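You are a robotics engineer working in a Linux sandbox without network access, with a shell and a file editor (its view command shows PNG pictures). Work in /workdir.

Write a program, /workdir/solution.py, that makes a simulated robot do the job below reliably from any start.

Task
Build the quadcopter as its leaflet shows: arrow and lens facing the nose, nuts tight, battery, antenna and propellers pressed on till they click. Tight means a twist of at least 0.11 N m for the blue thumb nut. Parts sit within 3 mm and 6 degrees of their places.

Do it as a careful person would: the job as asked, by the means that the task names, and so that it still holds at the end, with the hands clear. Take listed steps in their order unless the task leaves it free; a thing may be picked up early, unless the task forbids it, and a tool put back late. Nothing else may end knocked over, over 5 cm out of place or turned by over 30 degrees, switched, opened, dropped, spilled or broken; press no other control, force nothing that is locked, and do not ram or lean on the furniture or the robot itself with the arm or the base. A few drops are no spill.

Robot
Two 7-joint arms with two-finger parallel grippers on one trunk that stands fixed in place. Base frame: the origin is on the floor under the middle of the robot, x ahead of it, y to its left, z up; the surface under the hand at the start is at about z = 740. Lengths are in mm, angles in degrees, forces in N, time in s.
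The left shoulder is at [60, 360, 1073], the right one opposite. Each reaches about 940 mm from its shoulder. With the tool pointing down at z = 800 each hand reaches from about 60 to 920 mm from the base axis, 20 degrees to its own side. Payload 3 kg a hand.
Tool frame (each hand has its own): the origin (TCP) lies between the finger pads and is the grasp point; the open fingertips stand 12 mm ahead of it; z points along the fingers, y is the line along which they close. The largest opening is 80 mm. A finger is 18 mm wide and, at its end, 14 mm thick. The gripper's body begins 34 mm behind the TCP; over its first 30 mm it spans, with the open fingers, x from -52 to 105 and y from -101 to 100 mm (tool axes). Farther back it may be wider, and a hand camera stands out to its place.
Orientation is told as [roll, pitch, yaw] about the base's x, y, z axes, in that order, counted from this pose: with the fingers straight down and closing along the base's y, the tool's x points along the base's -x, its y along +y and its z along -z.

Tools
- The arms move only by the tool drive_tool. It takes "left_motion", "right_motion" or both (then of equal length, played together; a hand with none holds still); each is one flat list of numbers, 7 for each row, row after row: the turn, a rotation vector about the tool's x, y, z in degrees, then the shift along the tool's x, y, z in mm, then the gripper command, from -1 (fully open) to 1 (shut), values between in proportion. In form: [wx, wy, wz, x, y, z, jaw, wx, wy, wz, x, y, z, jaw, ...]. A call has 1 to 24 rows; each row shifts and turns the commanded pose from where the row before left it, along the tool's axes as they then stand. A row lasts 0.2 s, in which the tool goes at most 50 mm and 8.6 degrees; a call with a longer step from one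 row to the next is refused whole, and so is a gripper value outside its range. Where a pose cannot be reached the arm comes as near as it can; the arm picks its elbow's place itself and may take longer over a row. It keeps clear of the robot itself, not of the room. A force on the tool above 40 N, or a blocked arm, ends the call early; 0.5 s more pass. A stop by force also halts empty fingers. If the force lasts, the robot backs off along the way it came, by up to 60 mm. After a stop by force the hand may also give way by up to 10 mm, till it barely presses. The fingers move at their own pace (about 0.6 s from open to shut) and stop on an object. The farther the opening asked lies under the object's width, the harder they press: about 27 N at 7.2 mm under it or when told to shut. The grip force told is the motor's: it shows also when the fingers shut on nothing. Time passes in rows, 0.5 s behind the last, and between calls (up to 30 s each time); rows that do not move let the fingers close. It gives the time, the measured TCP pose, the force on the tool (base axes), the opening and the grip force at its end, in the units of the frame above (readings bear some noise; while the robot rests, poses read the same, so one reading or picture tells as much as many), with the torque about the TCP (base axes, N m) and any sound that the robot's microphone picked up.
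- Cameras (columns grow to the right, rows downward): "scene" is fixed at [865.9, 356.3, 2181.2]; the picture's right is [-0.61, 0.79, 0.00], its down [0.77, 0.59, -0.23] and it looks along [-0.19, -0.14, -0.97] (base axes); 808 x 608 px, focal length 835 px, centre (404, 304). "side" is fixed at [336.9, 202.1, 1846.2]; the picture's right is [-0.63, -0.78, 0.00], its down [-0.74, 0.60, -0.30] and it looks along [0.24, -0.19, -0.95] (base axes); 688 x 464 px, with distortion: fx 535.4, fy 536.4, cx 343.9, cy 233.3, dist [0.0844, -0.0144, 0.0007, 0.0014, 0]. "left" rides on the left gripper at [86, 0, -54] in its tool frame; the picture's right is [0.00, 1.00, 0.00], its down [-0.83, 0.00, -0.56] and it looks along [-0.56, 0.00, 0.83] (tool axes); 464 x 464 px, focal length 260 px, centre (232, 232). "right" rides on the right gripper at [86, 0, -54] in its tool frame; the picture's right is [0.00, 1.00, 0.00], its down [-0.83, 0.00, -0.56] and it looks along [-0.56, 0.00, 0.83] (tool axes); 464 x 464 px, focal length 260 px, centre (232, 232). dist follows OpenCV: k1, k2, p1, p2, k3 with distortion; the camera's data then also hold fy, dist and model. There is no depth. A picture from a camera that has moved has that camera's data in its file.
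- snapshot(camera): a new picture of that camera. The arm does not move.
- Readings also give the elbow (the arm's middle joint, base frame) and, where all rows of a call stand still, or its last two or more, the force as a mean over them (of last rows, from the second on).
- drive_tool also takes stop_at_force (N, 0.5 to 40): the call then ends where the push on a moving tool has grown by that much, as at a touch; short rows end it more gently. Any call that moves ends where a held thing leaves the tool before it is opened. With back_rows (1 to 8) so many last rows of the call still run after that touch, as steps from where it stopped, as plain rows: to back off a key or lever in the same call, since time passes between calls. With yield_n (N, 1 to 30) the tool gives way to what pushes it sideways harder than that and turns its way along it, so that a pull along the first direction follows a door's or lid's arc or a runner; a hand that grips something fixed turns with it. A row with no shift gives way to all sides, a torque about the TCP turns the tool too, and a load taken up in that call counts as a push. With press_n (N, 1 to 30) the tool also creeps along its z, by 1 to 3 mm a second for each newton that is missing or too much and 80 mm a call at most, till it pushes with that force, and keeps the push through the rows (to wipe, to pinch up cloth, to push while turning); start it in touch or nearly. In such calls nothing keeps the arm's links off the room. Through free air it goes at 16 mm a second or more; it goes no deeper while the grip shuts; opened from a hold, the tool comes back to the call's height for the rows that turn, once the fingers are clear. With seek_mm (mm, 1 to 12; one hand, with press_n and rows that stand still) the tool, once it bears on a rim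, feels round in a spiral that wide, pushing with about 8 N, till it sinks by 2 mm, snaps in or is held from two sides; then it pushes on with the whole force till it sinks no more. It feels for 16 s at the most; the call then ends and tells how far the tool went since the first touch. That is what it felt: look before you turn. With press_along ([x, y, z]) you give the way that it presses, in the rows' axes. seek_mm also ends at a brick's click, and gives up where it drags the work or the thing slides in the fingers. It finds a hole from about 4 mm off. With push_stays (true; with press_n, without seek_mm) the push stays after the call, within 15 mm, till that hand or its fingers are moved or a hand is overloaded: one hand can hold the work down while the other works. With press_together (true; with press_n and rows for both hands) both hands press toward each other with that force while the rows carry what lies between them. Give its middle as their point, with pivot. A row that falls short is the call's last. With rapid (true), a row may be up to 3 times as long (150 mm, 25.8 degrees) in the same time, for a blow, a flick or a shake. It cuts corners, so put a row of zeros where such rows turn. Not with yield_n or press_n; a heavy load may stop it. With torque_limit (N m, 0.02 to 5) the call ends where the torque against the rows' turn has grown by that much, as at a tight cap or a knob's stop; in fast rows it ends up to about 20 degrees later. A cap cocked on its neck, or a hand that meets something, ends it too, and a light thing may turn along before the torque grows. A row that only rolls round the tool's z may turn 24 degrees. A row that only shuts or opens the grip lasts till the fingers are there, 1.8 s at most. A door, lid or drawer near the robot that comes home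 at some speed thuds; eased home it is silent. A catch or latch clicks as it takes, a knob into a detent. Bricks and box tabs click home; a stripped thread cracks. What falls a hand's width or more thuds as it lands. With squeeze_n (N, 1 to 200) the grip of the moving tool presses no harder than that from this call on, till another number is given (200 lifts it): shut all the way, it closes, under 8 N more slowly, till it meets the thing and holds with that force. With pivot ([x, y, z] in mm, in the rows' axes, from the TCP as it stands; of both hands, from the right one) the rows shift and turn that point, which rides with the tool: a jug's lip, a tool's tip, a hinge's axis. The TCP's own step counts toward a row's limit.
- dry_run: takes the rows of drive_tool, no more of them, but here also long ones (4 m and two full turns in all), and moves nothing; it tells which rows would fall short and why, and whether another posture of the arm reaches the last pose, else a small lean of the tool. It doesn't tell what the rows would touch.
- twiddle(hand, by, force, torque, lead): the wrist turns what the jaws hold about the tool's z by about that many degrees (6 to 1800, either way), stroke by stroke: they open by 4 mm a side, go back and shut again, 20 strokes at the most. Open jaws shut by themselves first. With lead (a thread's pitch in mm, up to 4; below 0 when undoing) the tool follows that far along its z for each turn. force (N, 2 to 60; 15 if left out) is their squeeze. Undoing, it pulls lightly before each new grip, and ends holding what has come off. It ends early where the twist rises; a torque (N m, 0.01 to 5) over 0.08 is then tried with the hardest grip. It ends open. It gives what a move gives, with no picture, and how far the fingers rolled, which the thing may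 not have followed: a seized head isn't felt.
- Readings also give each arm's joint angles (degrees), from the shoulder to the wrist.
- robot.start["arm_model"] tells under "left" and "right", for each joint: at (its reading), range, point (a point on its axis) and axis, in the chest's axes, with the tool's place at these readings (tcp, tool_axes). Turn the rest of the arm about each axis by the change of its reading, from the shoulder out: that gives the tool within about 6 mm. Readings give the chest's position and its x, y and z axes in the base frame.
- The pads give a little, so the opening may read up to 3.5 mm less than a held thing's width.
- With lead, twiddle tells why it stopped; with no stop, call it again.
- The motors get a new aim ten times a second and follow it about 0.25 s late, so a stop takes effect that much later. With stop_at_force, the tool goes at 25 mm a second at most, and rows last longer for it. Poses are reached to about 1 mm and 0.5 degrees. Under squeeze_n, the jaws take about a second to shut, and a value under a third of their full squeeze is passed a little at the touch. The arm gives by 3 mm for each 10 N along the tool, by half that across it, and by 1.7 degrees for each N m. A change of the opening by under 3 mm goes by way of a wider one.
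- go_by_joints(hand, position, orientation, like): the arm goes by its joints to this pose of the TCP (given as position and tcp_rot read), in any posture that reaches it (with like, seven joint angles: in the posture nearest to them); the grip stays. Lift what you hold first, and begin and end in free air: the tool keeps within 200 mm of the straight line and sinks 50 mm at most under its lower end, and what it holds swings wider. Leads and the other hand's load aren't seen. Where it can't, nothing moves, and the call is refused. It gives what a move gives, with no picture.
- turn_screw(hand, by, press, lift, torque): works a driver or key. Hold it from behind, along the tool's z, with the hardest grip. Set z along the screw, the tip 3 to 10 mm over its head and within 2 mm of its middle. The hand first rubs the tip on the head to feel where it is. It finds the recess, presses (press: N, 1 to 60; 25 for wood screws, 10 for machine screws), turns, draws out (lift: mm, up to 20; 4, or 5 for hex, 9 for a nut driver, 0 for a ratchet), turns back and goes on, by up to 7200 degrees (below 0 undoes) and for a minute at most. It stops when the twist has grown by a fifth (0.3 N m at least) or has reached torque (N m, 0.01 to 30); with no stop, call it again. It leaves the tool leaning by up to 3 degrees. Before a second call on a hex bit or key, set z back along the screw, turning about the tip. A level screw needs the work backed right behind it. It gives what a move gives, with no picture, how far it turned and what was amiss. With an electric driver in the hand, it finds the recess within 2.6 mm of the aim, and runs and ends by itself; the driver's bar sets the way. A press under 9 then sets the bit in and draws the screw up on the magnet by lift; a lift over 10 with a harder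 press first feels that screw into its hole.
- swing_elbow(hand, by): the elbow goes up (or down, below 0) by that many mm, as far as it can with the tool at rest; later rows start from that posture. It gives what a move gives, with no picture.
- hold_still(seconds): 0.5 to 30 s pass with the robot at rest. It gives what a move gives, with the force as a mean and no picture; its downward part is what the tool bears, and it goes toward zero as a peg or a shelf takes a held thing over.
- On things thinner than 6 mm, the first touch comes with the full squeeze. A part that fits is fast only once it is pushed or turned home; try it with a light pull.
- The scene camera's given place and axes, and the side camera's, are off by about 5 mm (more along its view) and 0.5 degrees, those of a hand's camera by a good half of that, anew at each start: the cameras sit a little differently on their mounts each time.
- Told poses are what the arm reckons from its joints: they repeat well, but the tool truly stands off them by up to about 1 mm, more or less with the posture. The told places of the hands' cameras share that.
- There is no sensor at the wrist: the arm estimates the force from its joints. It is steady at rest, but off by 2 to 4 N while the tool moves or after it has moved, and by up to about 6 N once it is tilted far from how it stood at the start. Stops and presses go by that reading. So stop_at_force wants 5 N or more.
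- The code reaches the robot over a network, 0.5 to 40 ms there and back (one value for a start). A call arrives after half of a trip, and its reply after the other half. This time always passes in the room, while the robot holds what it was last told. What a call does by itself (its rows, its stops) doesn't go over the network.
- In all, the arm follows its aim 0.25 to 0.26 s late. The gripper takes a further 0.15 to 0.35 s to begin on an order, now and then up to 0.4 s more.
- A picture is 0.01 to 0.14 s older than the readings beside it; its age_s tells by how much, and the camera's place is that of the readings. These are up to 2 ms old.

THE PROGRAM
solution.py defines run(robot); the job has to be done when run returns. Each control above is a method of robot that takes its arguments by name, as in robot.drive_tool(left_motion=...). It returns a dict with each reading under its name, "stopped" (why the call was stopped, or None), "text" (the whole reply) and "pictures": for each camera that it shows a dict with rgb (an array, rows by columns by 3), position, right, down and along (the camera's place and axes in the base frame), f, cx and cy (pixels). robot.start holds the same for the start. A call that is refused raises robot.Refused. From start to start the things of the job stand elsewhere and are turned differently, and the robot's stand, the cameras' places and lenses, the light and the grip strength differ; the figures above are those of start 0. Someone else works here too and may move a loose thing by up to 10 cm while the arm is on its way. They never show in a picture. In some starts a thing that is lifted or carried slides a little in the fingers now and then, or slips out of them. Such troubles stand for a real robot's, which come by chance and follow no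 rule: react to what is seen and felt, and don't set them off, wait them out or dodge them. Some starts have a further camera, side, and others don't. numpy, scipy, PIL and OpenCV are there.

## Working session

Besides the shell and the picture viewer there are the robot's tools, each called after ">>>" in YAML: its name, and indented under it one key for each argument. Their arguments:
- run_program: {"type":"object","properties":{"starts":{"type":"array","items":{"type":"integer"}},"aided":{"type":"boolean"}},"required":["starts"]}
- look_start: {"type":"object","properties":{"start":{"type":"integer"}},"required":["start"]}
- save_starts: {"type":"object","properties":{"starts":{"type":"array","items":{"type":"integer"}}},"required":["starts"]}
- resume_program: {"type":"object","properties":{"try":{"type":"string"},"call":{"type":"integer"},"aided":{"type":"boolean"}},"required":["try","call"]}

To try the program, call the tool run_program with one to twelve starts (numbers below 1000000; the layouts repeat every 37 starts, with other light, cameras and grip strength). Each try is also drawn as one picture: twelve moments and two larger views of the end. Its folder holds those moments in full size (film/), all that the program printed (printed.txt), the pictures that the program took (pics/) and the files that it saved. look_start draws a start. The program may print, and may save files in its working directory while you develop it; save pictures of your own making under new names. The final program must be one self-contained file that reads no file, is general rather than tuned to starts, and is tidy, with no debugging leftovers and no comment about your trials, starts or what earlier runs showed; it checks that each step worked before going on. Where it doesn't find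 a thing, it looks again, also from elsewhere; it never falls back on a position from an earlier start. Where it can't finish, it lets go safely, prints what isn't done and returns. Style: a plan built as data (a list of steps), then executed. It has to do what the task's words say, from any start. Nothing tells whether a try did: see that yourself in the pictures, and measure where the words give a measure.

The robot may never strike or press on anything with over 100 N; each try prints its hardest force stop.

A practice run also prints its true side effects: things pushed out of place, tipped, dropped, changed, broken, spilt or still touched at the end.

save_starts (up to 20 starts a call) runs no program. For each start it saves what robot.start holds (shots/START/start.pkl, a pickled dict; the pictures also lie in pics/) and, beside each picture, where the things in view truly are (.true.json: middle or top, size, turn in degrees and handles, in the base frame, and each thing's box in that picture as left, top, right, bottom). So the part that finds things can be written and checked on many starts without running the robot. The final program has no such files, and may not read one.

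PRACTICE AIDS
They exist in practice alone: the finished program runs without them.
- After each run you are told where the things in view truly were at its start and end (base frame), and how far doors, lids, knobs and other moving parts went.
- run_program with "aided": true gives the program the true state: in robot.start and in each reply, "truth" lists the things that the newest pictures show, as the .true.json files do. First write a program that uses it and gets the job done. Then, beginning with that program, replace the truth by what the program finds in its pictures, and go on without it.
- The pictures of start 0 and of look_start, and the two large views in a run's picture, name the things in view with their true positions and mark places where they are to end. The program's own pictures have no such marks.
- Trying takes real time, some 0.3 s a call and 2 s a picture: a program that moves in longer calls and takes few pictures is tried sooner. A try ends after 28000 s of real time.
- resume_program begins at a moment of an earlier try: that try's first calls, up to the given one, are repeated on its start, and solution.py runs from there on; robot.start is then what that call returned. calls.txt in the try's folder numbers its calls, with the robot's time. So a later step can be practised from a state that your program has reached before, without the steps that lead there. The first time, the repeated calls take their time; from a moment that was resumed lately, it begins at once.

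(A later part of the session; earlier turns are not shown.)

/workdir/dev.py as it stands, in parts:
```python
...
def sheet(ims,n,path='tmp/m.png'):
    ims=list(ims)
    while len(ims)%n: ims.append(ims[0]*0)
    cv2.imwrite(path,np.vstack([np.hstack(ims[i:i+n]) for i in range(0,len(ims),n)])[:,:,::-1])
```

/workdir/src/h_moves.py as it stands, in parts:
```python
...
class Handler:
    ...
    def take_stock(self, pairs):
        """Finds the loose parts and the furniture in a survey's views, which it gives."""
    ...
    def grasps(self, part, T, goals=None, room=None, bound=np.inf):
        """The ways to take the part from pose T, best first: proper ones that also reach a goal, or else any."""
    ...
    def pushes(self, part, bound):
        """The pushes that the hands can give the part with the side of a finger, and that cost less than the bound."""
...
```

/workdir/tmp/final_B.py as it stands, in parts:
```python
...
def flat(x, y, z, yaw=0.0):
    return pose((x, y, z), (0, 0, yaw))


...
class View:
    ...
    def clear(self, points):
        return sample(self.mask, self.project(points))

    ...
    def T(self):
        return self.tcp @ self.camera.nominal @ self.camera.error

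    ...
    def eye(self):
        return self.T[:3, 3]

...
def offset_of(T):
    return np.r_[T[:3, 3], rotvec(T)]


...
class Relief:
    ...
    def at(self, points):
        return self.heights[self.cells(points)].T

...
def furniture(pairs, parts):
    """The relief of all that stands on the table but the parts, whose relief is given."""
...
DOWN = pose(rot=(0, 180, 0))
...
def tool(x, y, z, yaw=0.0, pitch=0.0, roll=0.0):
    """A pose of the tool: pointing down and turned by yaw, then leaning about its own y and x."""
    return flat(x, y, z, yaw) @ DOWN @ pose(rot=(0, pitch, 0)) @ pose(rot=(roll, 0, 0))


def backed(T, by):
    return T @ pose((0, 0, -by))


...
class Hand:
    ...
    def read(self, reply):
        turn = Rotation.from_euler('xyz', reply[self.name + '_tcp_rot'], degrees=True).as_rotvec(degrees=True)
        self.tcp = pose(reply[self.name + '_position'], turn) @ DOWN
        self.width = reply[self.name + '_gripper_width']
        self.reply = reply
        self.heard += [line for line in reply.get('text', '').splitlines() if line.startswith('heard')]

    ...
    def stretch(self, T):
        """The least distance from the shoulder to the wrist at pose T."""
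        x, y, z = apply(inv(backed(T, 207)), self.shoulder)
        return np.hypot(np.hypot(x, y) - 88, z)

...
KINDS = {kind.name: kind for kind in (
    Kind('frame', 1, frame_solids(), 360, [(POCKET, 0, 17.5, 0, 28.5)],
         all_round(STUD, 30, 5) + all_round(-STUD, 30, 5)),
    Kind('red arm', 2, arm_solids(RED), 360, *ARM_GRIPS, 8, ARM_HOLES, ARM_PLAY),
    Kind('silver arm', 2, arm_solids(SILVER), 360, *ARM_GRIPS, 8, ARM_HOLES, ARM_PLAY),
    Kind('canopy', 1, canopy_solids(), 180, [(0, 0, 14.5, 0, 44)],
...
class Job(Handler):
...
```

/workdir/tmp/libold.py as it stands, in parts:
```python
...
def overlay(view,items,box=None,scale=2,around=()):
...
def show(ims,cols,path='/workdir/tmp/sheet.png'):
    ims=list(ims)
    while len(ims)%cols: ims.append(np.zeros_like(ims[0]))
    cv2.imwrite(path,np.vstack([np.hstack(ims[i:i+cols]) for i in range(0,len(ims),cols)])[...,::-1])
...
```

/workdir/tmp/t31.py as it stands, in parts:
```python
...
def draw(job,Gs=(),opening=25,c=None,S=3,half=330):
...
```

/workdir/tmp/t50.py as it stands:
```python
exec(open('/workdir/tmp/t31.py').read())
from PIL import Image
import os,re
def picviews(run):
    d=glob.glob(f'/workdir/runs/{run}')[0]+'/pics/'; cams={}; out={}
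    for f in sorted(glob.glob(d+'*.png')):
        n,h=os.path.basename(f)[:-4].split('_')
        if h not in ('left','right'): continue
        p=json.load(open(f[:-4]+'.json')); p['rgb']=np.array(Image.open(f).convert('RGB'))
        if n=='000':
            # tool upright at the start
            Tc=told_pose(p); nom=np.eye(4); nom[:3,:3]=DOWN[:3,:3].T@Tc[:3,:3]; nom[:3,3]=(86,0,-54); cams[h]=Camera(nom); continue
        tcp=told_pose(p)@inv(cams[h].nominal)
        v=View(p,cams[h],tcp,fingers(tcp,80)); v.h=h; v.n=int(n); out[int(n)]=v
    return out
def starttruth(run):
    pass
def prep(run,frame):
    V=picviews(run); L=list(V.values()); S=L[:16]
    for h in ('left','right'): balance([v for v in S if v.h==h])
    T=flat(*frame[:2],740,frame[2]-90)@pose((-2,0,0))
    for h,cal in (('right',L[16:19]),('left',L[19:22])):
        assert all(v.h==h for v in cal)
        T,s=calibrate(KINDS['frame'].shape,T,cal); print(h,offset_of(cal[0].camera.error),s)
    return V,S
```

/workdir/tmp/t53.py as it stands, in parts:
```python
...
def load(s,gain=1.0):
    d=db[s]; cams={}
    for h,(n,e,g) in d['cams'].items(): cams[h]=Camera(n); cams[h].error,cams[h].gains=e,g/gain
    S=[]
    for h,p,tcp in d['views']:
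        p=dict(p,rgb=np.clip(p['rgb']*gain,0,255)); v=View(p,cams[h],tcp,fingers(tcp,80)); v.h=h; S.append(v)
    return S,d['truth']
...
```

>>> run_program:
  starts: [32,33,34,35,36,68]

```text
start 32: the program ran to its end; ended at 1077 s after 674 calls; force stops 0; side effects: none; picture: runs/045_start32/film.png
truly, at the start (base frame, mm): carbon frame middle [706.0, -57.0, 766.0], turned -71.0 degrees; red motor arm middle [678.0, 105.0, 760.0], turned 156.0 degrees; silver motor arm middle [635.0, 293.0, 760.0], turned -6.0 degrees; red motor arm middle [866.0, 389.0, 760.0], turned 163.0 degrees; silver motor arm middle [597.0, 196.0, 760.0], turned 172.0 degrees; green power board middle [592.0, 423.0, 748.0], turned -55.0 degrees; blue flight controller middle [762.0, 197.0, 744.0], turned 102.0 degrees; white camera middle [815.0, -173.0, 754.0], turned -153.0 degrees; green canopy middle [831.0, 262.0, 750.0], turned 98.0 degrees; orange propeller middle [723.0, -262.0, 745.0], turned 91.0 degrees; green propeller middle [722.0, -184.0, 745.0], turned -72.0 degrees; orange propeller middle [568.0, -274.0, 745.0], turned -8.0 degrees; green propeller middle [616.0, -304.0, 745.0], turned -3.0 degrees; blue thumb nut middle [937.0, -344.0, 746.0], turned 163.0 degrees; blue thumb nut middle [810.0, -300.0, 746.0], turned -81.0 degrees; yellow banded battery middle [499.0, -25.0, 753.0], turned -149.0 degrees
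truly, at the end (base frame, mm): carbon frame middle [450.0, 2.0, 766.0], turned -94.0 degrees; red motor arm middle [402.0, 57.0, 760.0], turned 133.0 degrees; silver motor arm middle [508.0, 50.0, 760.0], turned 41.0 degrees; red motor arm middle [502.0, -54.0, 760.0], turned -47.0 degrees; silver motor arm middle [397.0, -48.0, 760.0], turned -137.0 degrees; green power board middle [452.0, 2.0, 760.0], turned -94.0 degrees; blue flight controller middle [452.0, 2.0, 764.0], turned -94.0 degrees; white camera middle [378.0, 6.0, 758.0], turned -94.0 degrees; green canopy middle [452.0, 2.0, 770.0], turned 86.0 degrees; orange propeller middle [533.0, -87.0, 777.0], turned 133.0 degrees; green propeller middle [542.0, 80.0, 777.0], turned 41.0 degrees; orange propeller middle [371.0, 90.0, 777.0], turned -47.0 degrees; green propeller middle [364.0, -80.0, 777.0], turned 43.0 degrees; blue thumb nut middle [496.0, -1.0, 781.0], turned 58.0 degrees; blue thumb nut middle [408.0, 4.0, 781.0], turned -115.0 degrees; yellow banded battery middle [452.0, 2.0, 788.0], turned -94.0 degrees
Setback: the red arm is not where it was
The quadcopter is built.

start 33: the program ran to its end; ended at 1016 s after 629 calls; force stops 0; side effects: none; picture: runs/045_start33/film.png
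truly, at the start (base frame, mm): carbon frame middle [411.0, 51.0, 766.0], turned 14.0 degrees; red motor arm middle [616.0, 104.0, 760.0], turned 173.0 degrees; silver motor arm middle [651.0, -25.0, 760.0], turned 86.0 degrees; red motor arm middle [562.0, 254.0, 760.0], turned -90.0 degrees; silver motor arm middle [615.0, 409.0, 760.0], turned 162.0 degrees; green power board middle [730.0, 185.0, 748.0], turned -101.0 degrees; blue flight controller middle [890.0, 352.0, 744.0], turned 102.0 degrees; white camera middle [709.0, 36.0, 754.0], turned -134.0 degrees; green canopy middle [715.0, 302.0, 750.0], turned -98.0 degrees; orange propeller middle [448.0, -134.0, 745.0], turned -128.0 degrees; green propeller middle [654.0, -223.0, 745.0], turned -168.0 degrees; orange propeller middle [515.0, -284.0, 745.0], turned -90.0 degrees; green propeller middle [532.0, -401.0, 745.0], turned 47.0 degrees; blue thumb nut middle [686.0, -117.0, 746.0], turned -92.0 degrees; blue thumb nut middle [840.0, -393.0, 746.0], turned 173.0 degrees; yellow banded battery middle [533.0, -32.0, 753.0], turned -5.0 degrees
truly, at the end (base frame, mm): carbon frame middle [378.0, 14.0, 766.0], turned 92.0 degrees; red motor arm middle [430.0, -36.0, 760.0], turned -42.0 degrees; silver motor arm middle [426.0, 69.0, 760.0], turned 49.0 degrees; red motor arm middle [321.0, 64.0, 760.0], turned 139.0 degrees; silver motor arm middle [324.0, -40.0, 760.0], turned -134.0 degrees; green power board middle [376.0, 13.0, 760.0], turned 92.0 degrees; blue flight controller middle [376.0, 13.0, 764.0], turned 92.0 degrees; white camera middle [450.0, 16.0, 758.0], turned 92.0 degrees; green canopy middle [376.0, 13.0, 770.0], turned 92.0 degrees; orange propeller middle [464.0, -67.0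, 777.0], turned 138.0 degrees; green propeller middle [456.0, 103.0, 777.0], turned -131.0 degrees; orange propeller middle [287.0, 94.0, 777.0], turned -41.0 degrees; green propeller middle [293.0, -73.0, 777.0], turned -134.0 degrees; blue thumb nut middle [420.0, 15.0, 781.0], turned -167.0 degrees; blue thumb nut middle [332.0, 13.0, 781.0], turned 31.0 degrees; yellow banded battery middle [376.0, 13.0, 788.0], turned 92.0 degrees
The quadcopter is built.

start 34: the program ran to its end; ended at 1099 s after 672 calls; force stops 0; side effects: none; picture: runs/045_start34/film.png
truly, at the start (base frame, mm): carbon frame middle [515.0, -70.0, 766.0], turned 59.0 degrees; red motor arm middle [589.0, 130.0, 760.0], turned 92.0 degrees; silver motor arm middle [499.0, 106.0, 760.0], turned -49.0 degrees; red motor arm middle [534.0, 261.0, 760.0], turned 17.0 degrees; silver motor arm middle [664.0, -32.0, 760.0], turned -104.0 degrees; green power board middle [731.0, 87.0, 748.0], turned -101.0 degrees; blue flight controller middle [755.0, 280.0, 744.0], turned 89.0 degrees; white camera middle [464.0, -187.0, 754.0], turned 144.0 degrees; green canopy middle [863.0, 332.0, 750.0], turned 148.0 degrees; orange propeller middle [585.0, -283.0, 745.0], turned -76.0 degrees; green propeller middle [763.0, -298.0, 745.0], turned -13.0 degrees; orange propeller middle [542.0, -363.0, 745.0], turned 77.0 degrees; green propeller middle [637.0, -207.0, 745.0], turned -88.0 degrees; blue thumb nut middle [488.0, -481.0, 746.0], turned 32.0 degrees; blue thumb nut middle [863.0, -297.0, 746.0], turned -108.0 degrees; yellow banded battery middle [787.0, -113.0, 753.0], turned 168.0 degrees
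truly, at the end (base frame, mm): carbon frame middle [451.0, 0.0, 766.0], turned 112.0 degrees; red motor arm middle [518.0, -29.0, 760.0], turned -21.0 degrees; silver motor arm middle [420.0, -70.0, 760.0], turned -114.0 degrees; red motor arm middle [380.0, 27.0, 760.0], turned 159.0 degrees; silver motor arm middle [477.0, 68.0, 760.0], turned 69.0 degrees; green power board middle [449.0, -2.0, 760.0], turned 112.0 degrees; blue flight controller middle [449.0, -2.0, 764.0], turned 112.0 degrees; white camera middle [519.0, 27.0, 758.0], turned 112.0 degrees; green canopy middle [449.0, -2.0, 770.0], turned 112.0 degrees; orange propeller middle [561.0, -45.0, 777.0], turned -21.0 degrees; green propeller middle [401.0, -111.0, 777.0], turned 66.0 degrees; orange propeller middle [338.0, 43.0, 777.0], turned 159.0 degrees; green propeller middle [493.0, 110.0, 777.0], turned 69.0 degrees; blue thumb nut middle [408.0, -18.0, 781.0], turned -50.0 degrees; blue thumb nut middle [490.0, 15.0, 781.0], turned -163.0 degrees; yellow banded battery middle [449.0, -2.0, 788.0], turned 112.0 degrees
Setback: the left hand was stopped on its way: stopped in row 13 (left hand): the held thing left the tool; the commanded pose is now the measured one
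The quadcopter is built.

start 35: the program ran to its end; ended at 1199 s after 743 calls; force stops 0; side effects: none; picture: runs/045_start35/film.png
truly, at the start (base frame, mm): carbon frame middle [691.0, -127.0, 766.0], turned -88.0 degrees; red motor arm middle [526.0, 278.0, 760.0], turned 165.0 degrees; silver motor arm middle [602.0, 2.0, 760.0], turned -105.0 degrees; red motor arm middle [896.0, 320.0, 760.0], turned -162.0 degrees; silver motor arm middle [472.0, 113.0, 760.0], turned -60.0 degrees; green power board middle [720.0, 93.0, 748.0], turned 158.0 degrees; blue flight controller middle [605.0, 136.0, 744.0], turned 79.0 degrees; white camera middle [769.0, -347.0, 754.0], turned 173.0 degrees; green canopy middle [693.0, 279.0, 750.0], turned 173.0 degrees; orange propeller middle [500.0, -213.0, 745.0], turned 0.0 degrees; green propeller middle [424.0, -164.0, 745.0], turned -152.0 degrees; orange propeller middle [610.0, -251.0, 745.0], turned -91.0 degrees; green propeller middle [793.0, -485.0, 745.0], turned 53.0 degrees; blue thumb nut middle [576.0, -194.0, 746.0], turned -91.0 degrees; blue thumb nut middle [817.0, -404.0, 746.0], turned 71.0 degrees; yellow banded battery middle [613.0, -404.0, 753.0], turned -175.0 degrees
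truly, at the end (base frame, mm): carbon frame middle [431.0, 12.0, 766.0], turned -104.0 degrees; red motor arm middle [394.0, 74.0, 760.0], turned 123.0 degrees; silver motor arm middle [370.0, -28.0, 760.0], turned -147.0 degrees; red motor arm middle [472.0, -52.0, 760.0], turned -58.0 degrees; silver motor arm middle [496.0, 50.0, 760.0], turned 32.0 degrees; green power board middle [433.0, 11.0, 760.0], turned -104.0 degrees; blue flight controller middle [433.0, 11.0, 764.0], turned -104.0 degrees; white camera middle [361.0, 29.0, 758.0], turned -104.0 degrees; green canopy middle [433.0, 11.0, 770.0], turned 76.0 degrees; orange propeller middle [369.0, 112.0, 777.0], turned -57.0 degrees; green propeller middle [332.0, -53.0, 777.0], turned -147.0 degrees; orange propeller middle [497.0, -91.0, 777.0], turned -58.0 degrees; green propeller middle [535.0, 74.0, 777.0], turned -148.0 degrees; blue thumb nut middle [391.0, 22.0, 781.0], turned -105.0 degrees; blue thumb nut middle [476.0, 0.0, 781.0], turned 12.0 degrees; yellow banded battery middle [433.0, 11.0, 788.0], turned -104.0 degrees
Setback: the red arm is not where it was
Setback: the power board slipped out
Setback: the right hand was stopped on its way: stopped in row 11 (right hand): the held thing left the tool; the commanded pose is now the measured one
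The quadcopter is built.

start 36: the program ran to its end; ended at 1131 s after 694 calls; force stops 0; side effects: none; picture: runs/045_start36/film.png
truly, at the start (base frame, mm): carbon frame middle [502.0, -10.0, 766.0], turned 94.0 degrees; red motor arm middle [378.0, 127.0, 760.0], turned -49.0 degrees; silver motor arm middle [598.0, 124.0, 760.0], turned 104.0 degrees; red motor arm middle [621.0, 416.0, 760.0], turned 118.0 degrees; silver motor arm middle [524.0, 251.0, 760.0], turned 9.0 degrees; green power board middle [719.0, 219.0, 748.0], turned -67.0 degrees; blue flight controller middle [747.0, 409.0, 744.0], turned 82.0 degrees; white camera middle [741.0, 14.0, 754.0], turned -108.0 degrees; green canopy middle [781.0, 329.0, 750.0], turned 113.0 degrees; orange propeller middle [936.0, -302.0, 745.0], turned -167.0 degrees; green propeller middle [530.0, -229.0, 745.0], turned -112.0 degrees; orange propeller middle [393.0, -396.0, 745.0], turned 83.0 degrees; green propeller middle [702.0, -218.0, 745.0], turned -113.0 degrees; blue thumb nut middle [705.0, -73.0, 746.0], turned 62.0 degrees; blue thumb nut middle [680.0, -148.0, 746.0], turned -154.0 degrees; yellow banded battery middle [651.0, -4.0, 753.0], turned -72.0 degrees
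truly, at the end (base frame, mm): carbon frame middle [442.0, 1.0, 766.0], turned 106.0 degrees; red motor arm middle [506.0, -34.0, 760.0], turned -27.0 degrees; silver motor arm middle [475.0, 66.0, 760.0], turned 63.0 degrees; red motor arm middle [375.0, 35.0, 760.0], turned 153.0 degrees; silver motor arm middle [405.0, -65.0, 760.0], turned -118.0 degrees; green power board middle [440.0, 0.0, 760.0], turned 106.0 degrees; blue flight controller middle [440.0, 0.0, 764.0], turned 107.0 degrees; white camera middle [513.0, 21.0, 758.0], turned 106.0 degrees; green canopy middle [441.0, 0.0, 770.0], turned -74.0 degrees; orange propeller middle [936.0, -302.0, 745.0], turned -167.0 degrees; green propeller middle [496.0, 107.0, 777.0], turned 63.0 degrees; orange propeller middle [547.0, -55.0, 777.0], turned 153.0 degrees; green propeller middle [702.0, -218.0, 745.0], turned -113.0 degrees; blue thumb nut middle [483.0, 13.0, 781.0], turned 48.0 degrees; blue thumb nut middle [398.0, -12.0, 781.0], turned 131.0 degrees; yellow banded battery middle [441.0, 0.0, 788.0], turned -73.0 degrees
Setback: the red arm is not where it was
Setback: the orange propeller is out of reach
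Setback: the orange propeller is out of reach
Setback: the orange propeller is out of reach
Setback: the orange propeller is out of reach
Setback: the orange propeller is out of reach
Setback: the orange propeller is out of reach
Setback: the orange propeller is out of reach
Setback: the orange propeller is out of reach
Setback: the orange propeller is out of reach
Setback: the orange propeller is out of reach
Setback: the orange propeller is out of reach
Setback: the orange propeller is out of reach
Not done: click rear left propeller, click rear right propeller, inspect quadcopter

start 68: the program ran to its end; ended at 1118 s after 697 calls; force stops 0; side effects: none; picture: runs/045_start68/film.png
truly, at the start (base frame, mm): carbon frame middle [494.0, -225.0, 766.0], turned 133.0 degrees; red motor arm middle [804.0, -221.0, 760.0], turned 77.0 degrees; silver motor arm middle [876.0, 217.0, 760.0], turned 106.0 degrees; red motor arm middle [451.0, -62.0, 760.0], turned -24.0 degrees; silver motor arm middle [428.0, 122.0, 760.0], turned 38.0 degrees; green power board middle [675.0, 96.0, 748.0], turned -86.0 degrees; blue flight controller middle [560.0, 365.0, 744.0], turned 26.0 degrees; white camera middle [627.0, -183.0, 754.0], turned 79.0 degrees; green canopy middle [754.0, 212.0, 750.0], turned -92.0 degrees; orange propeller middle [716.0, -86.0, 745.0], turned 118.0 degrees; green propeller middle [700.0, 26.0, 745.0], turned -94.0 degrees; orange propeller middle [461.0, -499.0, 745.0], turned -72.0 degrees; green propeller middle [689.0, -291.0, 745.0], turned -111.0 degrees; blue thumb nut middle [730.0, -398.0, 746.0], turned -130.0 degrees; blue thumb nut middle [715.0, -227.0, 746.0], turned -67.0 degrees; yellow banded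 battery middle [645.0, -430.0, 753.0], turned 73.0 degrees
truly, at the end (base frame, mm): carbon frame middle [481.0, -46.0, 766.0], turned 118.0 degrees; red motor arm middle [408.0, -26.0, 760.0], turned 165.0 degrees; silver motor arm middle [457.0, -118.0, 760.0], turned -108.0 degrees; red motor arm middle [550.0, -68.0, 760.0], turned -16.0 degrees; silver motor arm middle [501.0, 24.0, 760.0], turned 73.0 degrees; green power board middle [479.0, -47.0, 760.0], turned 118.0 degrees; blue flight controller middle [479.0, -47.0, 764.0], turned 118.0 degrees; white camera middle [546.0, -12.0, 758.0], turned 117.0 degrees; green canopy middle [479.0, -47.0, 770.0], turned 118.0 degrees; orange propeller middle [594.0, -81.0, 777.0], turned 164.0 degrees; green propeller middle [514.0, 68.0, 777.0], turned -106.0 degrees; orange propeller middle [364.0, -14.0, 777.0], turned -15.0 degrees; green propeller middle [443.0, -161.0, 777.0], turned 72.0 degrees; blue thumb nut middle [440.0, -67.0, 781.0], turned 139.0 degrees; blue thumb nut middle [518.0, -26.0, 781.0], turned -33.0 degrees; yellow banded battery middle [479.0, -47.0, 788.0], turned 118.0 degrees
Setback: the silver arm slipped out
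Setback: the right hand was stopped on its way: stopped in row 8 (right hand): the held thing left the tool; the commanded pose is now the measured one
Setback: the battery is not where it was
The quadcopter is built.
```

View /workdir/runs/045_start36/film.png

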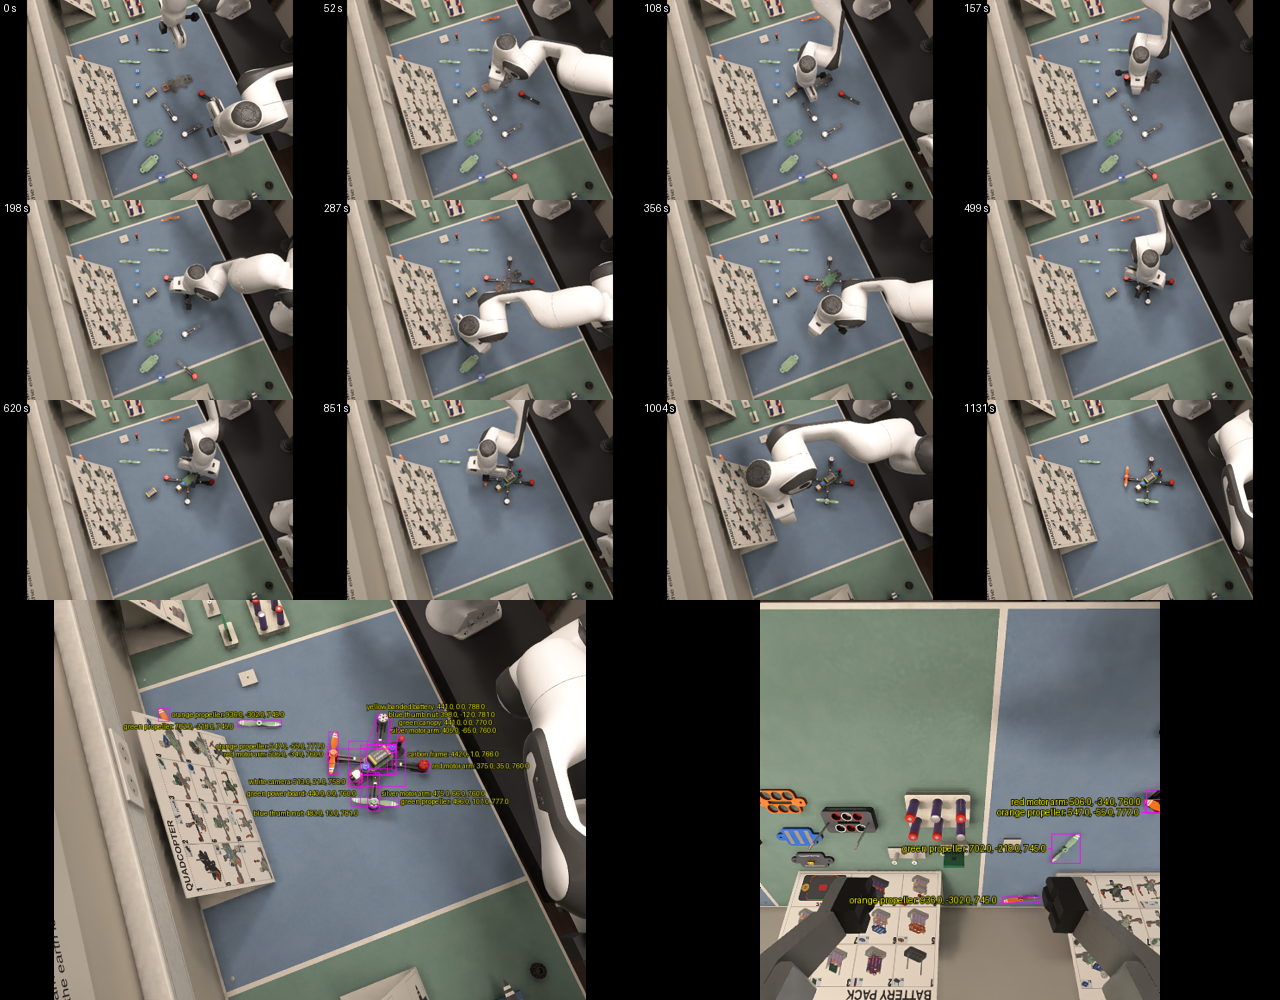

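```bash
cd /workdir; sed -n 1,147p src/e_hand.py; sed -n 154,170p src/e_hand.py; awk '{print}' runs/045_start36/calls.txt | tail -230 | head -60 | tr '\n' ';'
```

```text
# ---------------------------------------------------------------- a hand with its camera

DOWN = pose(rot=(0, 180, 0))
FINGER = Shape(finger_solids())


class Setback(Exception):
    """A step did not go as planned."""


class Blocked(Setback):
    """A hand or its load has met something that was not known to be there."""


def tool(x, y, z, yaw=0.0, pitch=0.0, roll=0.0):
    """A pose of the tool: pointing down and turned by yaw, then leaning about its own y and x."""
    return flat(x, y, z, yaw) @ DOWN @ pose(rot=(0, pitch, 0)) @ pose(rot=(roll, 0, 0))


def backed(T, by):
    return T @ pose((0, 0, -by))


def raised(T, by):
    return shifted(T, (0, 0, by))


class Hand:
    def __init__(self, robot, name):
        self.robot, self.name = robot, name
        model = robot.start['arm_model'][name]
        self.shoulder = np.array(robot.start['chest position']) + model['point'][0]
        self.side = np.sign(self.shoulder[1])
        self.parking, self.heard = tool(345, 500 * self.side, TABLE + 380), []
        self.read(robot.start)
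        self.aim, self.opening = self.tcp, 80.0
        self.held, self.in_hand, self.grip_width, self.grip_outline, self.balks = None, None, 0.0, None, 0
        self.camera = Camera(inv(self.tcp) @ told_pose(robot.start['pictures'][name]))

    def read(self, reply):
        turn = Rotation.from_euler('xyz', reply[self.name + '_tcp_rot'], degrees=True).as_rotvec(degrees=True)
        self.tcp = pose(reply[self.name + '_position'], turn) @ DOWN
        self.width = reply[self.name + '_gripper_width']
        self.force = np.array(reply[self.name + '_contact_force'], float)
        self.reply = reply
        self.heard += [line for line in reply.get('text', '').splitlines() if line.startswith('heard')]

    def bearing(self, p):
        return np.degrees(np.arctan2(p[1] - self.shoulder[1], p[0] - self.shoulder[0]))

    def spin(self, T):
        """How far the wrist is turned from the middle of its range at pose T."""
        return wrap(yaw_of(T @ DOWN) - self.bearing(T[:3, 3]) + 45 * self.side)

    def stretch(self, T):
        """The least distance from the shoulder to the wrist at pose T."""
        x, y, z = apply(inv(backed(T, 207)), self.shoulder)
        return np.hypot(np.hypot(x, y) - 88, z)

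    def forearm(self, poses):
        """For each pose, points on the underside of the wrist and the forearm, with the elbow up."""
        axis = poses[:, :3, 2]
        flange = poses[:, :3, 3] - 207 * axis
        wrist = flange + 88 * unit(np.cross(axis, np.cross((self.shoulder - flange) * (1, 1, 0), axis)))
        back, distance = unit(self.shoulder - wrist), np.linalg.norm(self.shoulder - wrist, axis=1, keepdims=True)
        left = unit(np.cross(back, (0, 0, 1)))
        rise = np.arccos(np.clip((393 ** 2 + distance ** 2 - 327 ** 2) / (2 * 393 * distance), -1, 1))
        along = np.cos(rise) * back + np.sin(rise) * np.cross(left, back)
        return wrist[:, None] + FOREARM_POINTS @ np.stack([along, -self.side * left, np.cross(left, along)], 1)

    def reaches(self, T):
        x, y, _ = backed(T, 207)[:3, 3]
        ahead = x > 180 - 0.6 * min(self.side * y, 0)
        return ahead and abs(self.spin(T)) < 170 and 200 < self.stretch(T) < 710 and self.leans_well(T)

    def leans_well(self, T):
        """Whether the tool does not point far back at the shoulder."""
        return T[:3, 2] @ unit((self.shoulder - T[:3, 3]) * (1, 1, 0)) < (0.55 if T[2, 2] < -0.7 else -0.5)

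    def path(self, a, b, step=45.0):
        """Poses on the way from a to b, turning the way round that the wrist allows."""
        yaws = [self.spin(T) + self.bearing(T[:3, 3]) - 45 * self.side for T in (a, b)]
        leans = [rotvec(flat(0, 0, 0, -yaw) @ T @ DOWN) for yaw, T in zip(yaws, (a, b))]
        turn = abs(yaws[1] - yaws[0]) + np.linalg.norm(leans[1] - leans[0])
        n = int(np.ceil(max(np.linalg.norm(b[:3, 3] - a[:3, 3]) / step, turn / 8.2, 1)))
        return [flat(*(a[:3, 3] + s * (b[:3, 3] - a[:3, 3])), yaws[0] + s * (yaws[1] - yaws[0]))
                @ pose(rot=leans[0] + s * (leans[1] - leans[0])) @ DOWN for s in np.arange(1, n + 1) / n]

    def rows(self, poses):
        steps = [inv(a) @ b for a, b in zip([self.aim] + poses, poses)]
        return [float(v) for step in steps for v in (*rotvec(step), *step[:3, 3], 1 - self.opening / 40)]

    def halted(self, goal):
        """Whether the last call was stopped, or fell short of the goal."""
        text, miss = self.reply['text'], np.abs(offset_of(inv(goal) @ self.tcp)).max()
        short = f'{self.name} hand out of reach' in text and miss > 5
        return bool(self.reply['stopped'] or 'is now the measured' in text or short)

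    def drive(self, poses, **options):
        """Runs through the poses; gives False where the robot stopped before the last."""
        for first in range(0, len(poses), 24):
            batch = poses[first:first + 24]
            self.read(self.robot.drive_tool(**{self.name + '_motion': self.rows(batch)}, **options))
            if "on the row's line" in self.reply['text']:
                way = unit(batch[-1][:3, 3] - self.aim[:3, 3])
                self.aim = min(batch, key=lambda T: np.linalg.norm(T[:3, 3] - self.tcp[:3, 3]))
                self.aim = shifted(self.aim, way * (way @ (self.tcp - self.aim)[:3, 3]))
                return False
            if self.halted(batch[-1]):
                self.aim = self.tcp
                return False
            self.aim = batch[-1]
        return True

    def poses(self, goals, step=45.0):
        return [T for a, b in zip([self.aim, *goals], goals) for T in self.path(a, b, step)]

    def go(self, *goals, step=45.0, still=1, **options):
        poses = self.poses(goals, step)
        return self.drive(poses + poses[-1:] * still, **options)

    def roll(self, angle, step=22.0):
        """Turns the tool about its own z."""
        turns = np.linspace(0, angle, int(abs(angle) / step) + 2)[1:]
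        return self.drive([self.aim @ flat(0, 0, 0, turn) for turn in turns])

    def unwind(self):
        """Takes the arm by its joints to its parking place, in about the posture that it had at the start."""
        if self.tcp[2, 3] < TABLE + 220:
            self.go(raised(self.tcp, TABLE + 220 - self.tcp[2, 3]), stop_at_force=10)
        if self.tcp[2, 3] > TABLE + 120:
            place, posture = self.parking[:3, 3].tolist(), list(self.robot.start[self.name + '_joint angles'])
            self.read(self.robot.go_by_joints(hand=self.name, position=place, orientation=[0, 0, 0], like=posture))
            self.aim = self.tcp

    def set_jaws(self, opening):
        self.opening = float(np.clip(opening, 0, 80))
        self.drive([self.aim] * 3)

    def look(self):
        picture = self.robot.snapshot(camera=self.name)['pictures'][self.name]
        self.aim = self.tcp
        fingers = [(FINGER, self.tcp @ flat(0, 0, 0, a) @ pose((0, self.width / 2, 0))) for a in (0, 180)]
        return View(picture, self.camera, self.tcp, fingers)

FINGER_POINTS = np.vstack([box_points((-5.5, 5.5), (0, 14), 12.5, 4), box_points((-9, 9), (0, 14), 9, 4.5),
                           box_points((-10, 10), (19, 19), -9, 4), box_points((-11, 11), (26, 26), -20, 4)])
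BODY_POINTS = np.vstack([box_points((-20, 20), (-101, 101), -35, 9), box_points((-52, -27), (-16, 16), -47, 9),
                         box_points((74, 110), (-13, 13), -51, 9), box_points((28, 74), (0, 0), -72, 9),
                         box_points((-32, 32), (-103, 103), -62, 16), box_points((-32, 32), (-103, 103), -100, 32),
                         *[np.c_[circle(r), np.full(20, z)]
                           for r, z in ((50, -110), (58, -160), (64, -220), (64, -280))]])
FOREARM_POINTS = np.vstack([box_points((-44, -44), (-55, 130), -20, 20), box_points((-20, 100), (-55, 130), -46, 20),
                            box_points((130, 280), (-55, 95), -46, 30)])


def finger_points(opening):
    one = FINGER_POINTS + (0, opening / 2, 0)
    return np.vstack([one, one * (1, -1, 1)])
465 790.7 s drive_tool;466 792.2 s drive_tool;467 793.7 s drive_tool;468 796.5 s drive_tool;469 796.5 s snapshot;470 798.5 s drive_tool;471 799.6 s drive_tool;472 800.8 s drive_tool;473 800.8 s snapshot;474 804.5 s drive_tool;475 804.6 s snapshot;476 807.7 s drive_tool;477 807.7 s snapshot;478 809.6 s drive_tool;479 811.1 s drive_tool;480 812.8 s drive_tool;481 812.8 s snapshot;482 813.8 s drive_tool;483 816.9 s drive_tool;484 816.9 s snapshot;485 818.9 s drive_tool;486 819.0 s snapshot;487 820.7 s drive_tool;488 822.2 s drive_tool;489 823.7 s drive_tool;490 827.2 s drive_tool;491 827.3 s snapshot;492 829.1 s drive_tool;493 830.4 s drive_tool;494 831.5 s drive_tool;495 831.6 s snapshot;496 834.8 s drive_tool;497 834.9 s snapshot;498 838.1 s drive_tool;499 838.1 s snapshot;500 840.0 s drive_tool;501 841.5 s drive_tool;502 843.0 s drive_tool;503 843.0 s snapshot;504 844.0 s drive_tool;505 847.2 s drive_tool;506 847.2 s snapshot;507 849.2 s drive_tool;508 849.2 s snapshot;509 850.9 s drive_tool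;510 852.4 s drive_tool;511 854.0 s drive_tool;512 857.5 s drive_tool;513 857.5 s snapshot;514 859.6 s drive_tool;515 860.9 s drive_tool;516 862.0 s drive_tool;517 863.3 s drive_tool;518 863.3 s snapshot;519 867.0 s drive_tool;520 867.0 s snapshot;521 870.2 s drive_tool;522 870.2 s snapshot;523 872.1 s drive_tool;524 873.6 s drive_tool;
```

```bash
cd /workdir && cat > tmp/t61.py <<'EOF'
exec(open('/workdir/tmp/t50.py').read())
V,S=prep('045_start36',(502,-10,94)); L=list(V.values())
for v in L[-110:]: print(v.n,v.h[0],v.tcp[:3,3].round().astype(int).tolist(),end='; ')
Tt=flat(936,-302,740,-77)
ims=[overlay(v,[(KINDS['orange propeller'].shape,Tt)],None,1) for v in L[-110:] if v.clear(Tt[None,:3,3])[0]>0.5][:3]
ims+=[overlay(v,[],None,1) for v in L[-110:] if abs(v.eye[2]-1160)>25][-3:]
show(ims,3)
EOF
python tmp/t61.py
```

```text
right [ 0.27 -6.44 -2.09 -0.08  0.02  0.01] 0.7646109355893794
left [-1.69  4.1   3.66 -0.17 -0.29 -0.14] 0.8244602418444873
529 r [373, -20, 825]; 531 r [374, -19, 790]; 536 r [373, -19, 777]; 540 r [373, -19, 819]; 542 r [393, -397, 855]; 544 r [395, -396, 795]; 548 r [394, -396, 754]; 551 r [548, -54, 832]; 553 r [548, -55, 799]; 559 r [548, -55, 785]; 564 r [548, -56, 827]; 566 r [533, -230, 854]; 568 r [531, -229, 795]; 572 r [532, -229, 754]; 576 r [497, 107, 833]; 578 r [497, 107, 798]; 581 r [497, 107, 786]; 585 r [497, 107, 828]; 588 r [829, -309, 1016]; 590 r [828, -309, 1014]; 593 l [453, 464, 1080]; 594 r [453, -93, 1081]; 596 l [452, 515, 1079]; 597 r [452, -45, 1080]; 599 l [451, 183, 1078]; 600 r [452, -375, 1080]; 602 l [452, 235, 1079]; 603 r [452, -325, 1081]; 605 l [670, 183, 1092]; 606 r [670, -375, 1091]; 608 l [670, 235, 1091]; 609 r [671, -325, 1093]; 611 l [670, 464, 1091]; 612 r [671, -95, 1092]; 614 l [671, 515, 1091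]; 615 r [670, -46, 1092]; 618 r [829, -310, 1014]; 620 r [828, -309, 1015]; 624 l [467, 324, 1079]; 625 r [468, -234, 1082]; 627 l [467, 375, 1079]; 628 r [467, -185, 1080]; 630 l [465, 44, 1080]; 631 r [468, -515, 1080]; 633 l [468, 94, 1079]; 634 r [467, -465, 1080]; 636 l [685, 44, 1092]; 637 r [685, -516, 1092]; 639 l [685, 95, 1091]; 640 r [686, -465, 1092]; 642 l [685, 325, 1091]; 643 r [684, -235, 1092]; 645 l [685, 374, 1091]; 646 r [685, -185, 1092]; 649 r [828, -309, 1014]; 651 r [829, -309, 1014]; 654 l [482, 394, 1079]; 655 r [483, -163, 1080]; 657 l [481, 445, 1080]; 658 r [481, -115, 1080]; 660 l [483, 114, 1079]; 661 r [483, -446, 1081]; 663 l [482, 165, 1079]; 664 r [482, -394, 1080]; 667 l [700, 114, 1092]; 668 r [700, -445, 1092]; 670 l [700, 164, 1092]; 671 r [699, -395, 1092]; 673 l [700, 395, 1091]; 674 r [700, -166, 1093]; 676 l [700, 444, 1091]; 677 r [699, -115, 1092]; 680 r [828, -310, 1015]; 682 r [829, -309, 1014]; 685 l [452, 464, 1079]; 686 r [452, -95, 1080]; 688 l [452, 515, 1080]; 689 r [452, -45, 1081]; 691 l [451, 184, 1078]; 692 r [452, -375, 1081]; 694 l [452, 234, 1079]; 695 r [452, -324, 1081]; 697 l [670, 184, 1090]; 698 r [670, -376, 1092]; 700 l [670, 235, 1092]; 701 r [670, -325, 1093]; 703 l [670, 464, 1092]; 704 r [670, -94, 1093]; 706 l [671, 514, 1091]; 707 r [670, -46, 1093]; 711 r [830, -309, 1014]; 713 r [828, -309, 1014]; 716 l [467, 324, 1079]; 717 r [467, -234, 1081]; 719 l [467, 375, 1079]; 720 r [467, -185, 1081]; 722 l [467, 44, 1080]; 723 r [466, -515, 1080]; 725 l [467, 94, 1080]; 726 r [468, -465, 1080]; 728 l [685, 43, 1090]; 729 r [685, -515, 1093]; 731 l [685, 94, 1091]; 732 r [685, -464, 1092]; 734 l [686, 326, 1091]; 735 r [684, -235, 1091]; 737 l [685, 374, 1091]; 738 r [685, -185, 1092]; 741 r [829, -310,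 1014]; 744 r [828, -309, 1014]; 
```

View /workdir/tmp/sheet.png

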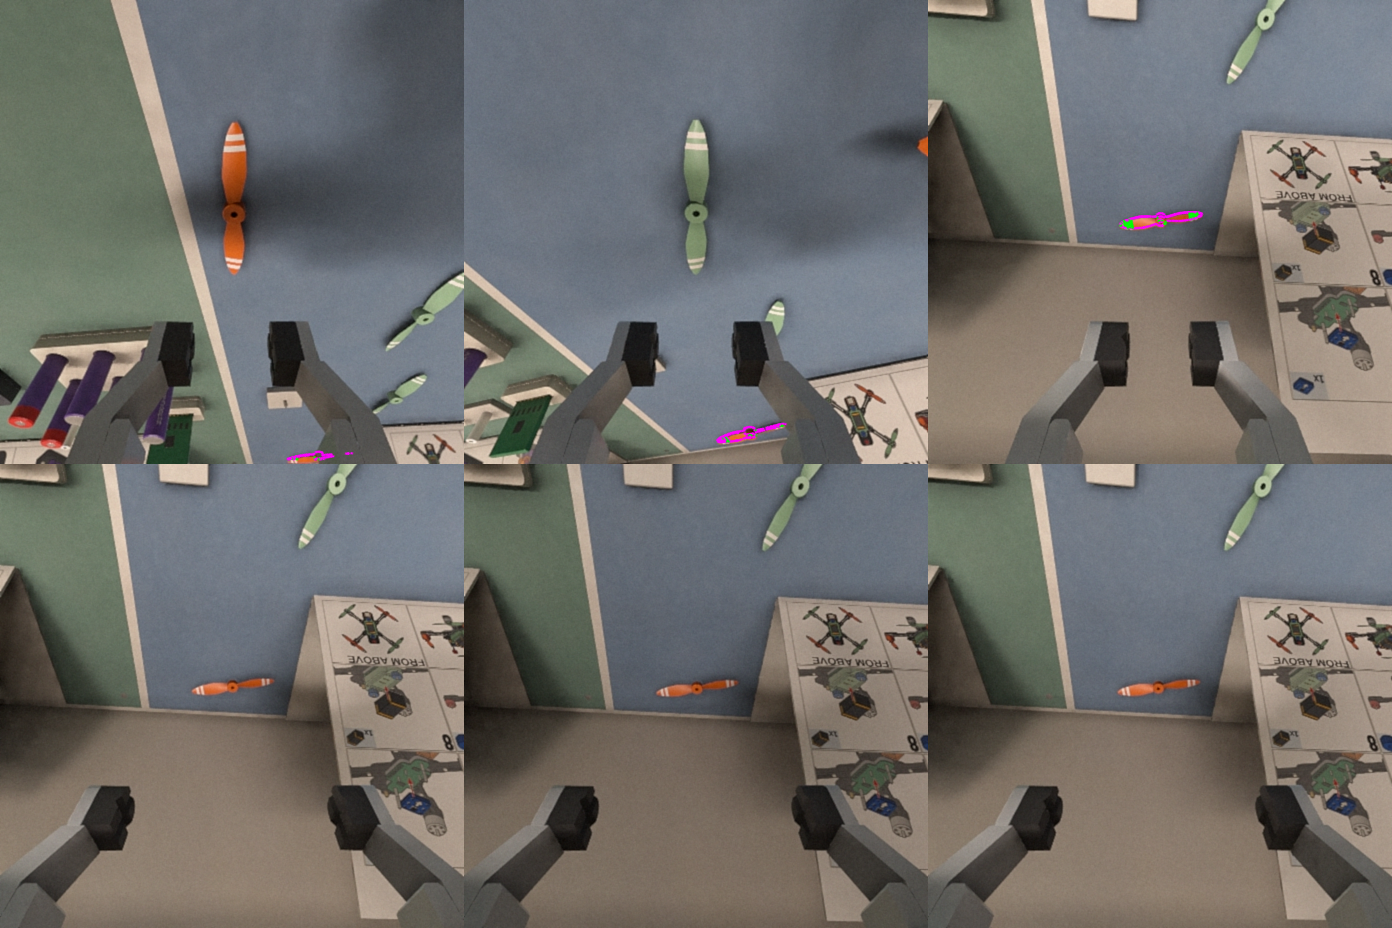

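```bash
cd /workdir && cat tmp/t18.py | head -60; cat > tmp/t62.py <<'EOF'
exec(open('/workdir/tmp/t50.py').read())
V,S=prep('045_start36',(502,-10,94))
start=pickle.load(open('/workdir/shots/0/start.pkl','rb'))
job=Job(types.SimpleNamespace(start=start)); job.site=None
pairs=[(S[4*i+j],S[4*i+j+2]) for i in range(4) for j in range(2)]
job.take_stock(pairs)
pickle.dump(dict(furn=job.bench.furniture.heights,loose=[(p.kind.name,p.T) for p in job.bench.loose]),open('/workdir/tmp/s36.pkl','wb'))
part=[p for p in job.bench.loose if p.T[0,3]>900][0]; print(offset_of(part.T))
job.bench.loose=[part]
g=job.grasps(part,part.T); print(len(g),[(round(x.cost),offset_of(part.T@x.on_part@DOWN).round()) for x in g[:4]])
ps=list(job.pushes(part,1000)); print(len(ps))
for p in sorted(ps,key=lambda p:p.cost)[:8]: print(round(p.cost),offset_of(p.start@DOWN).round(),p.opening,p.way.round(),offset_of(p.ends[0]).round())
h=job.hands[1]
for pitch in (0,10,20,30,38,45,52,60): print(pitch,[round(h.stretch(backed(tool(x,-302,746,0,pitch),8))) for x in (900,920,936,950,970,990)])
H=job.bench.furniture
print([ (x,H.at(np.array([[x,-302.]]))[0]) for x in range(940,1060,10)])
print([ (y,H.at(np.array([[900.,y]]))[0]) for y in range(-520,-160,20)])
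cv2.imwrite('/workdir/tmp/sheet.png',draw(job,c=(850,-302))[...,::-1])
EOF
python tmp/t62.py; grep -n "def propeller_solids" -A14 src/b_parts.py; grep -n "def finger_solids" -A10 src/b_parts.py
```

```text
exec(open('tmp/lib.py').read())
import sys,types,os
START=pickle.load(open('tmp/worlds/1.pkl','rb'))[2]
def world(s):
    if os.path.exists(f'tmp/worlds/{s}.pkl'): F,L,_=pickle.load(open(f'tmp/worlds/{s}.pkl','rb'))
    else: F,L=pickle.load(open(f'tmp/world{s}.pkl','rb')); L=[(k,False,T) for k,T in L]
    job=Job(types.SimpleNamespace(start=START)); job.bench.furniture=Relief(F); job.bench.loose=[Part(KINDS[k].toppled[0] if t else KINDS[k],T) for k,t,T in L]
    return job
class Dry(Job):
    "plays the plan without a robot"
    def take(s,part,g):
        h=g.hand; G=part.T@g.on_part; part.T=part.T@g.swing; h.held,h.in_hand,h.grip_width=part,inv(G)@part.T,g.width; h.tcp=G
        h.grip_outline=types.SimpleNamespace(refer_to=lambda T:0)
        d=s.bench.room(part).depth([G,backed(G,40),backed(G,100)],g.opening).max()
        if g.cost>12.5 or d>0: print('    take',part.kind.name,part.T[:2,3].round(),h.name,'cost %.1f depth %.1f stretch %d'%(g.cost,d,h.stretch(G)),'lean %d skew %d open %d'%(tilt_of(G@DOWN),yaw_of(g.swing),g.opening),g.swing[:2,3].round(),round(h.spin(G)))
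    def push(s,part,p):
        print('    push',part.kind.name,part.T[:2,3].round(),'cost %.0f lean %d open %d'%(p.cost,tilt_of(p.start@DOWN),p.opening),p.way.round(),offset_of(inv(part.T)@p.ends[0]).round()); part.T=p.ends[0]
    def set_down(s,h,T):
        G=T@inv(h.in_hand); d=s.bench.room(h.held).depth([G],h.grip_width+9).max(); s.moves+=1
        if d>0 or not h.reaches(G) or tilt_of(G@DOWN)>40: print('    down',h.held.kind.name,T[:2,3].round(),'depth %.1f'%d,h.reaches(G),'lean %d'%tilt_of(G@DOWN),G[:3,2])
        h.held.T=T; h.held=None
    def put(s,step):
        kind, base = KINDS[step.kind], s.bench.built[step.base]; part=s.loose_part(kind, base.T @ step.seat)
        if part.kind is not kind: s.stand_up(s.fetch(part)[0])
        s.make_room(part, base.T @ step.seat); h,i=s.fetch(part,[base.T @ step.seat @ t for t in kind.twins])
        part.T=base.T@step.seat@kind.twins[i]; d=s.bench.room(part).depth([part.T@inv(h.in_hand)],h.grip_width+9).max()
        if d>0.5: print('    put',step.name,'depth %.1f'%d)
        h.held=None; s.bench.loose.remove(part); s.bench.built[step.name]=part
for s in sys.argv[1:]:
    job=world(s); job.__class__=Dry; job.moves=0; t=time.time(); print(s,len(job.bench.loose))
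    for step in PLAN:
        try:
            if step.action=='lay_out': job.lay_out(step)
            elif step.base: job.put(step)
        except Setback as e: print('    SETBACK',step.name,e); break
    print('    site',job.site[:2,3],'moves',job.moves,'cpu %.0f'%(time.time()-t),flush=True)
right [ 0.27 -6.44 -2.09 -0.08  0.02  0.01] 0.7646109355893794
left [-1.69  4.1   3.66 -0.17 -0.29 -0.14] 0.8244602418444873
[ 939.02 -302.1   740.      0.      0.    103.1 ]
6 [(3620, array([ 933., -301.,  757.,  -65.,    0.,  154.])), (3622, array([ 933., -301.,  757.,  -65.,    0.,  154.])), (3721, array([ 925., -314.,  755.,  -57.,   16.,  138.])), (3723, array([ 925., -314.,  755.,  -57.,   16.,  138.]))]
695
4 [ 900. -374.  756.   -5.  -30.  -20.] 80 [16. 11.  0.] [ 941. -301.  740.    0.    0.  117.]
4 [ 903. -390.  756.   -5.  -30.  -20.] 80 [16. 11.  0.] [ 940. -300.  740.    0.    0.  118.]
4 [ 900. -374.  756.  -42.    7.  155.] 80 [16. 11.  0.] [ 941. -301.  740.    0.    0.  117.]
4 [ 898. -376.  755.  -52.    9.  152.] 80 [16. 11.  0.] [ 940. -301.  740.    0.    0.  115.]
4 [ 901. -392.  755.  -52.    9.  152.] 80 [16. 11.  0.] [ 940. -301.  740.    0.    0.  115.]
4 [ 892. -375.  756.   -8.  -29.  -29.] 80 [18.  8.  0.] [ 940. -300.  740.    0.    0.  117.]
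4 [ 906. -404.  755.  -52.    9.  152.] 80 [16. 11.  0.] [ 939. -301.  740.    0.    0.  112.]
4 [ 907. -380.  755.  -56.    5.  161.] 80 [14. 14.  0.] [ 940. -301.  740.    0.    0.  114.]
0 [762, 782, 798, 812, 832, 851]
10 [799, 819, 835, 848, 868, 888]
20 [838, 858, 874, 888, 908, 927]
30 [878, 898, 914, 928, 948, 968]
38 [911, 931, 946, 960, 980, 1000]
45 [938, 958, 974, 988, 1008, 1028]
52 [965, 985, 1001, 1015, 1034, 1054]
60 [994, 1014, 1030, 1044, 1063, 1083]
[(940, np.float32(0.0)), (950, np.float32(0.0)), (960, np.float32(0.0)), (970, np.float32(0.0)), (980, np.float32(0.0)), (990, np.float32(0.0)), (1000, np.float32(320.0)), (1010, np.float32(320.0)), (1020, np.float32(320.0)), (1030, np.float32(320.0)), (1040, np.float32(320.0)), (1050, np.float32(320.0))]
[(-520, np.float32(0.0)), (-500, np.float32(0.0)), (-480, np.float32(0.0)), (-460, np.float32(0.0)), (-440, np.float32(0.0)), (-420, np.float32(0.0)), (-400, np.float32(0.0)), (-380, np.float32(0.0)), (-360, np.float32(0.0)), (-340, np.float32(0.0)), (-320, np.float32(0.0)), (-300, np.float32(0.0)), (-280, np.float32(0.0)), (-260, np.float32(0.0)), (-240, np.float32(0.0)), (-220, np.float32(164.42848)), (-200, np.float32(177.66704)), (-180, np.float32(174.9181))]
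86:def propeller_solids(colour, twist):
87-    stations = (6.5, 18, 29, 41, 51, 57, 59.5)
88-    stripes = (43.2, 46.7, 49.9, 53.4)
89-
90-    def section(x):
91-        width = np.interp(x, stations, (4.1, 6.5, 8.05, 7.2, 5.4, 3.1, 1.5))
92-        rise = np.interp(x, stations, (2.4, 2.9, 2.5, 1.7, 1.15, 0.7, 0.5))
93-        return [(x, s * width, 5.2 + twist * s * rise + t) for s in BOTH for t in (-0.5, 0.5)]
94-    out = [lathe(colour, [(7.9, 0), (7.9, 9.2)]), decal(HOLE, circle(2.5), 9.2)]
95-    cuts = sorted(stations + stripes)
96-    for a, b in zip(cuts, cuts[1:]):
97-        shade = WHITE if np.searchsorted(stripes, (a + b) / 2) % 2 else colour
98-        out += [(np.array(section(a) + section(b)) * (s, s, 1), shade) for s in BOTH]
99-    return out
100-
102:def finger_solids():
103-    """The finger on the tool's +y side, with its face at y = 0, drawn a little fat."""
104-    def block(colour, *levels):
105-        return solid(colour, *[(rect(lx, y1 - y0, 0, 0, (y0 + y1) / 2), z) for lx, y0, y1, z in levels])
106-    return [block((24, 24, 24), (18, -1, 9, -6), (18, -1, 9, 9), (11, -1, 9, 13)),
107-            block((120, 122, 122), (18, 8, 15, -6), (18, 8, 15, 9), (11, 8, 15, 13)),
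108-            block((120, 122, 122), (19, 7, 16, -5), (21, 14, 26, -22)),
109-            block((120, 122, 122), (22, 8, 26, -20), (22, 8, 26, -38))]
```

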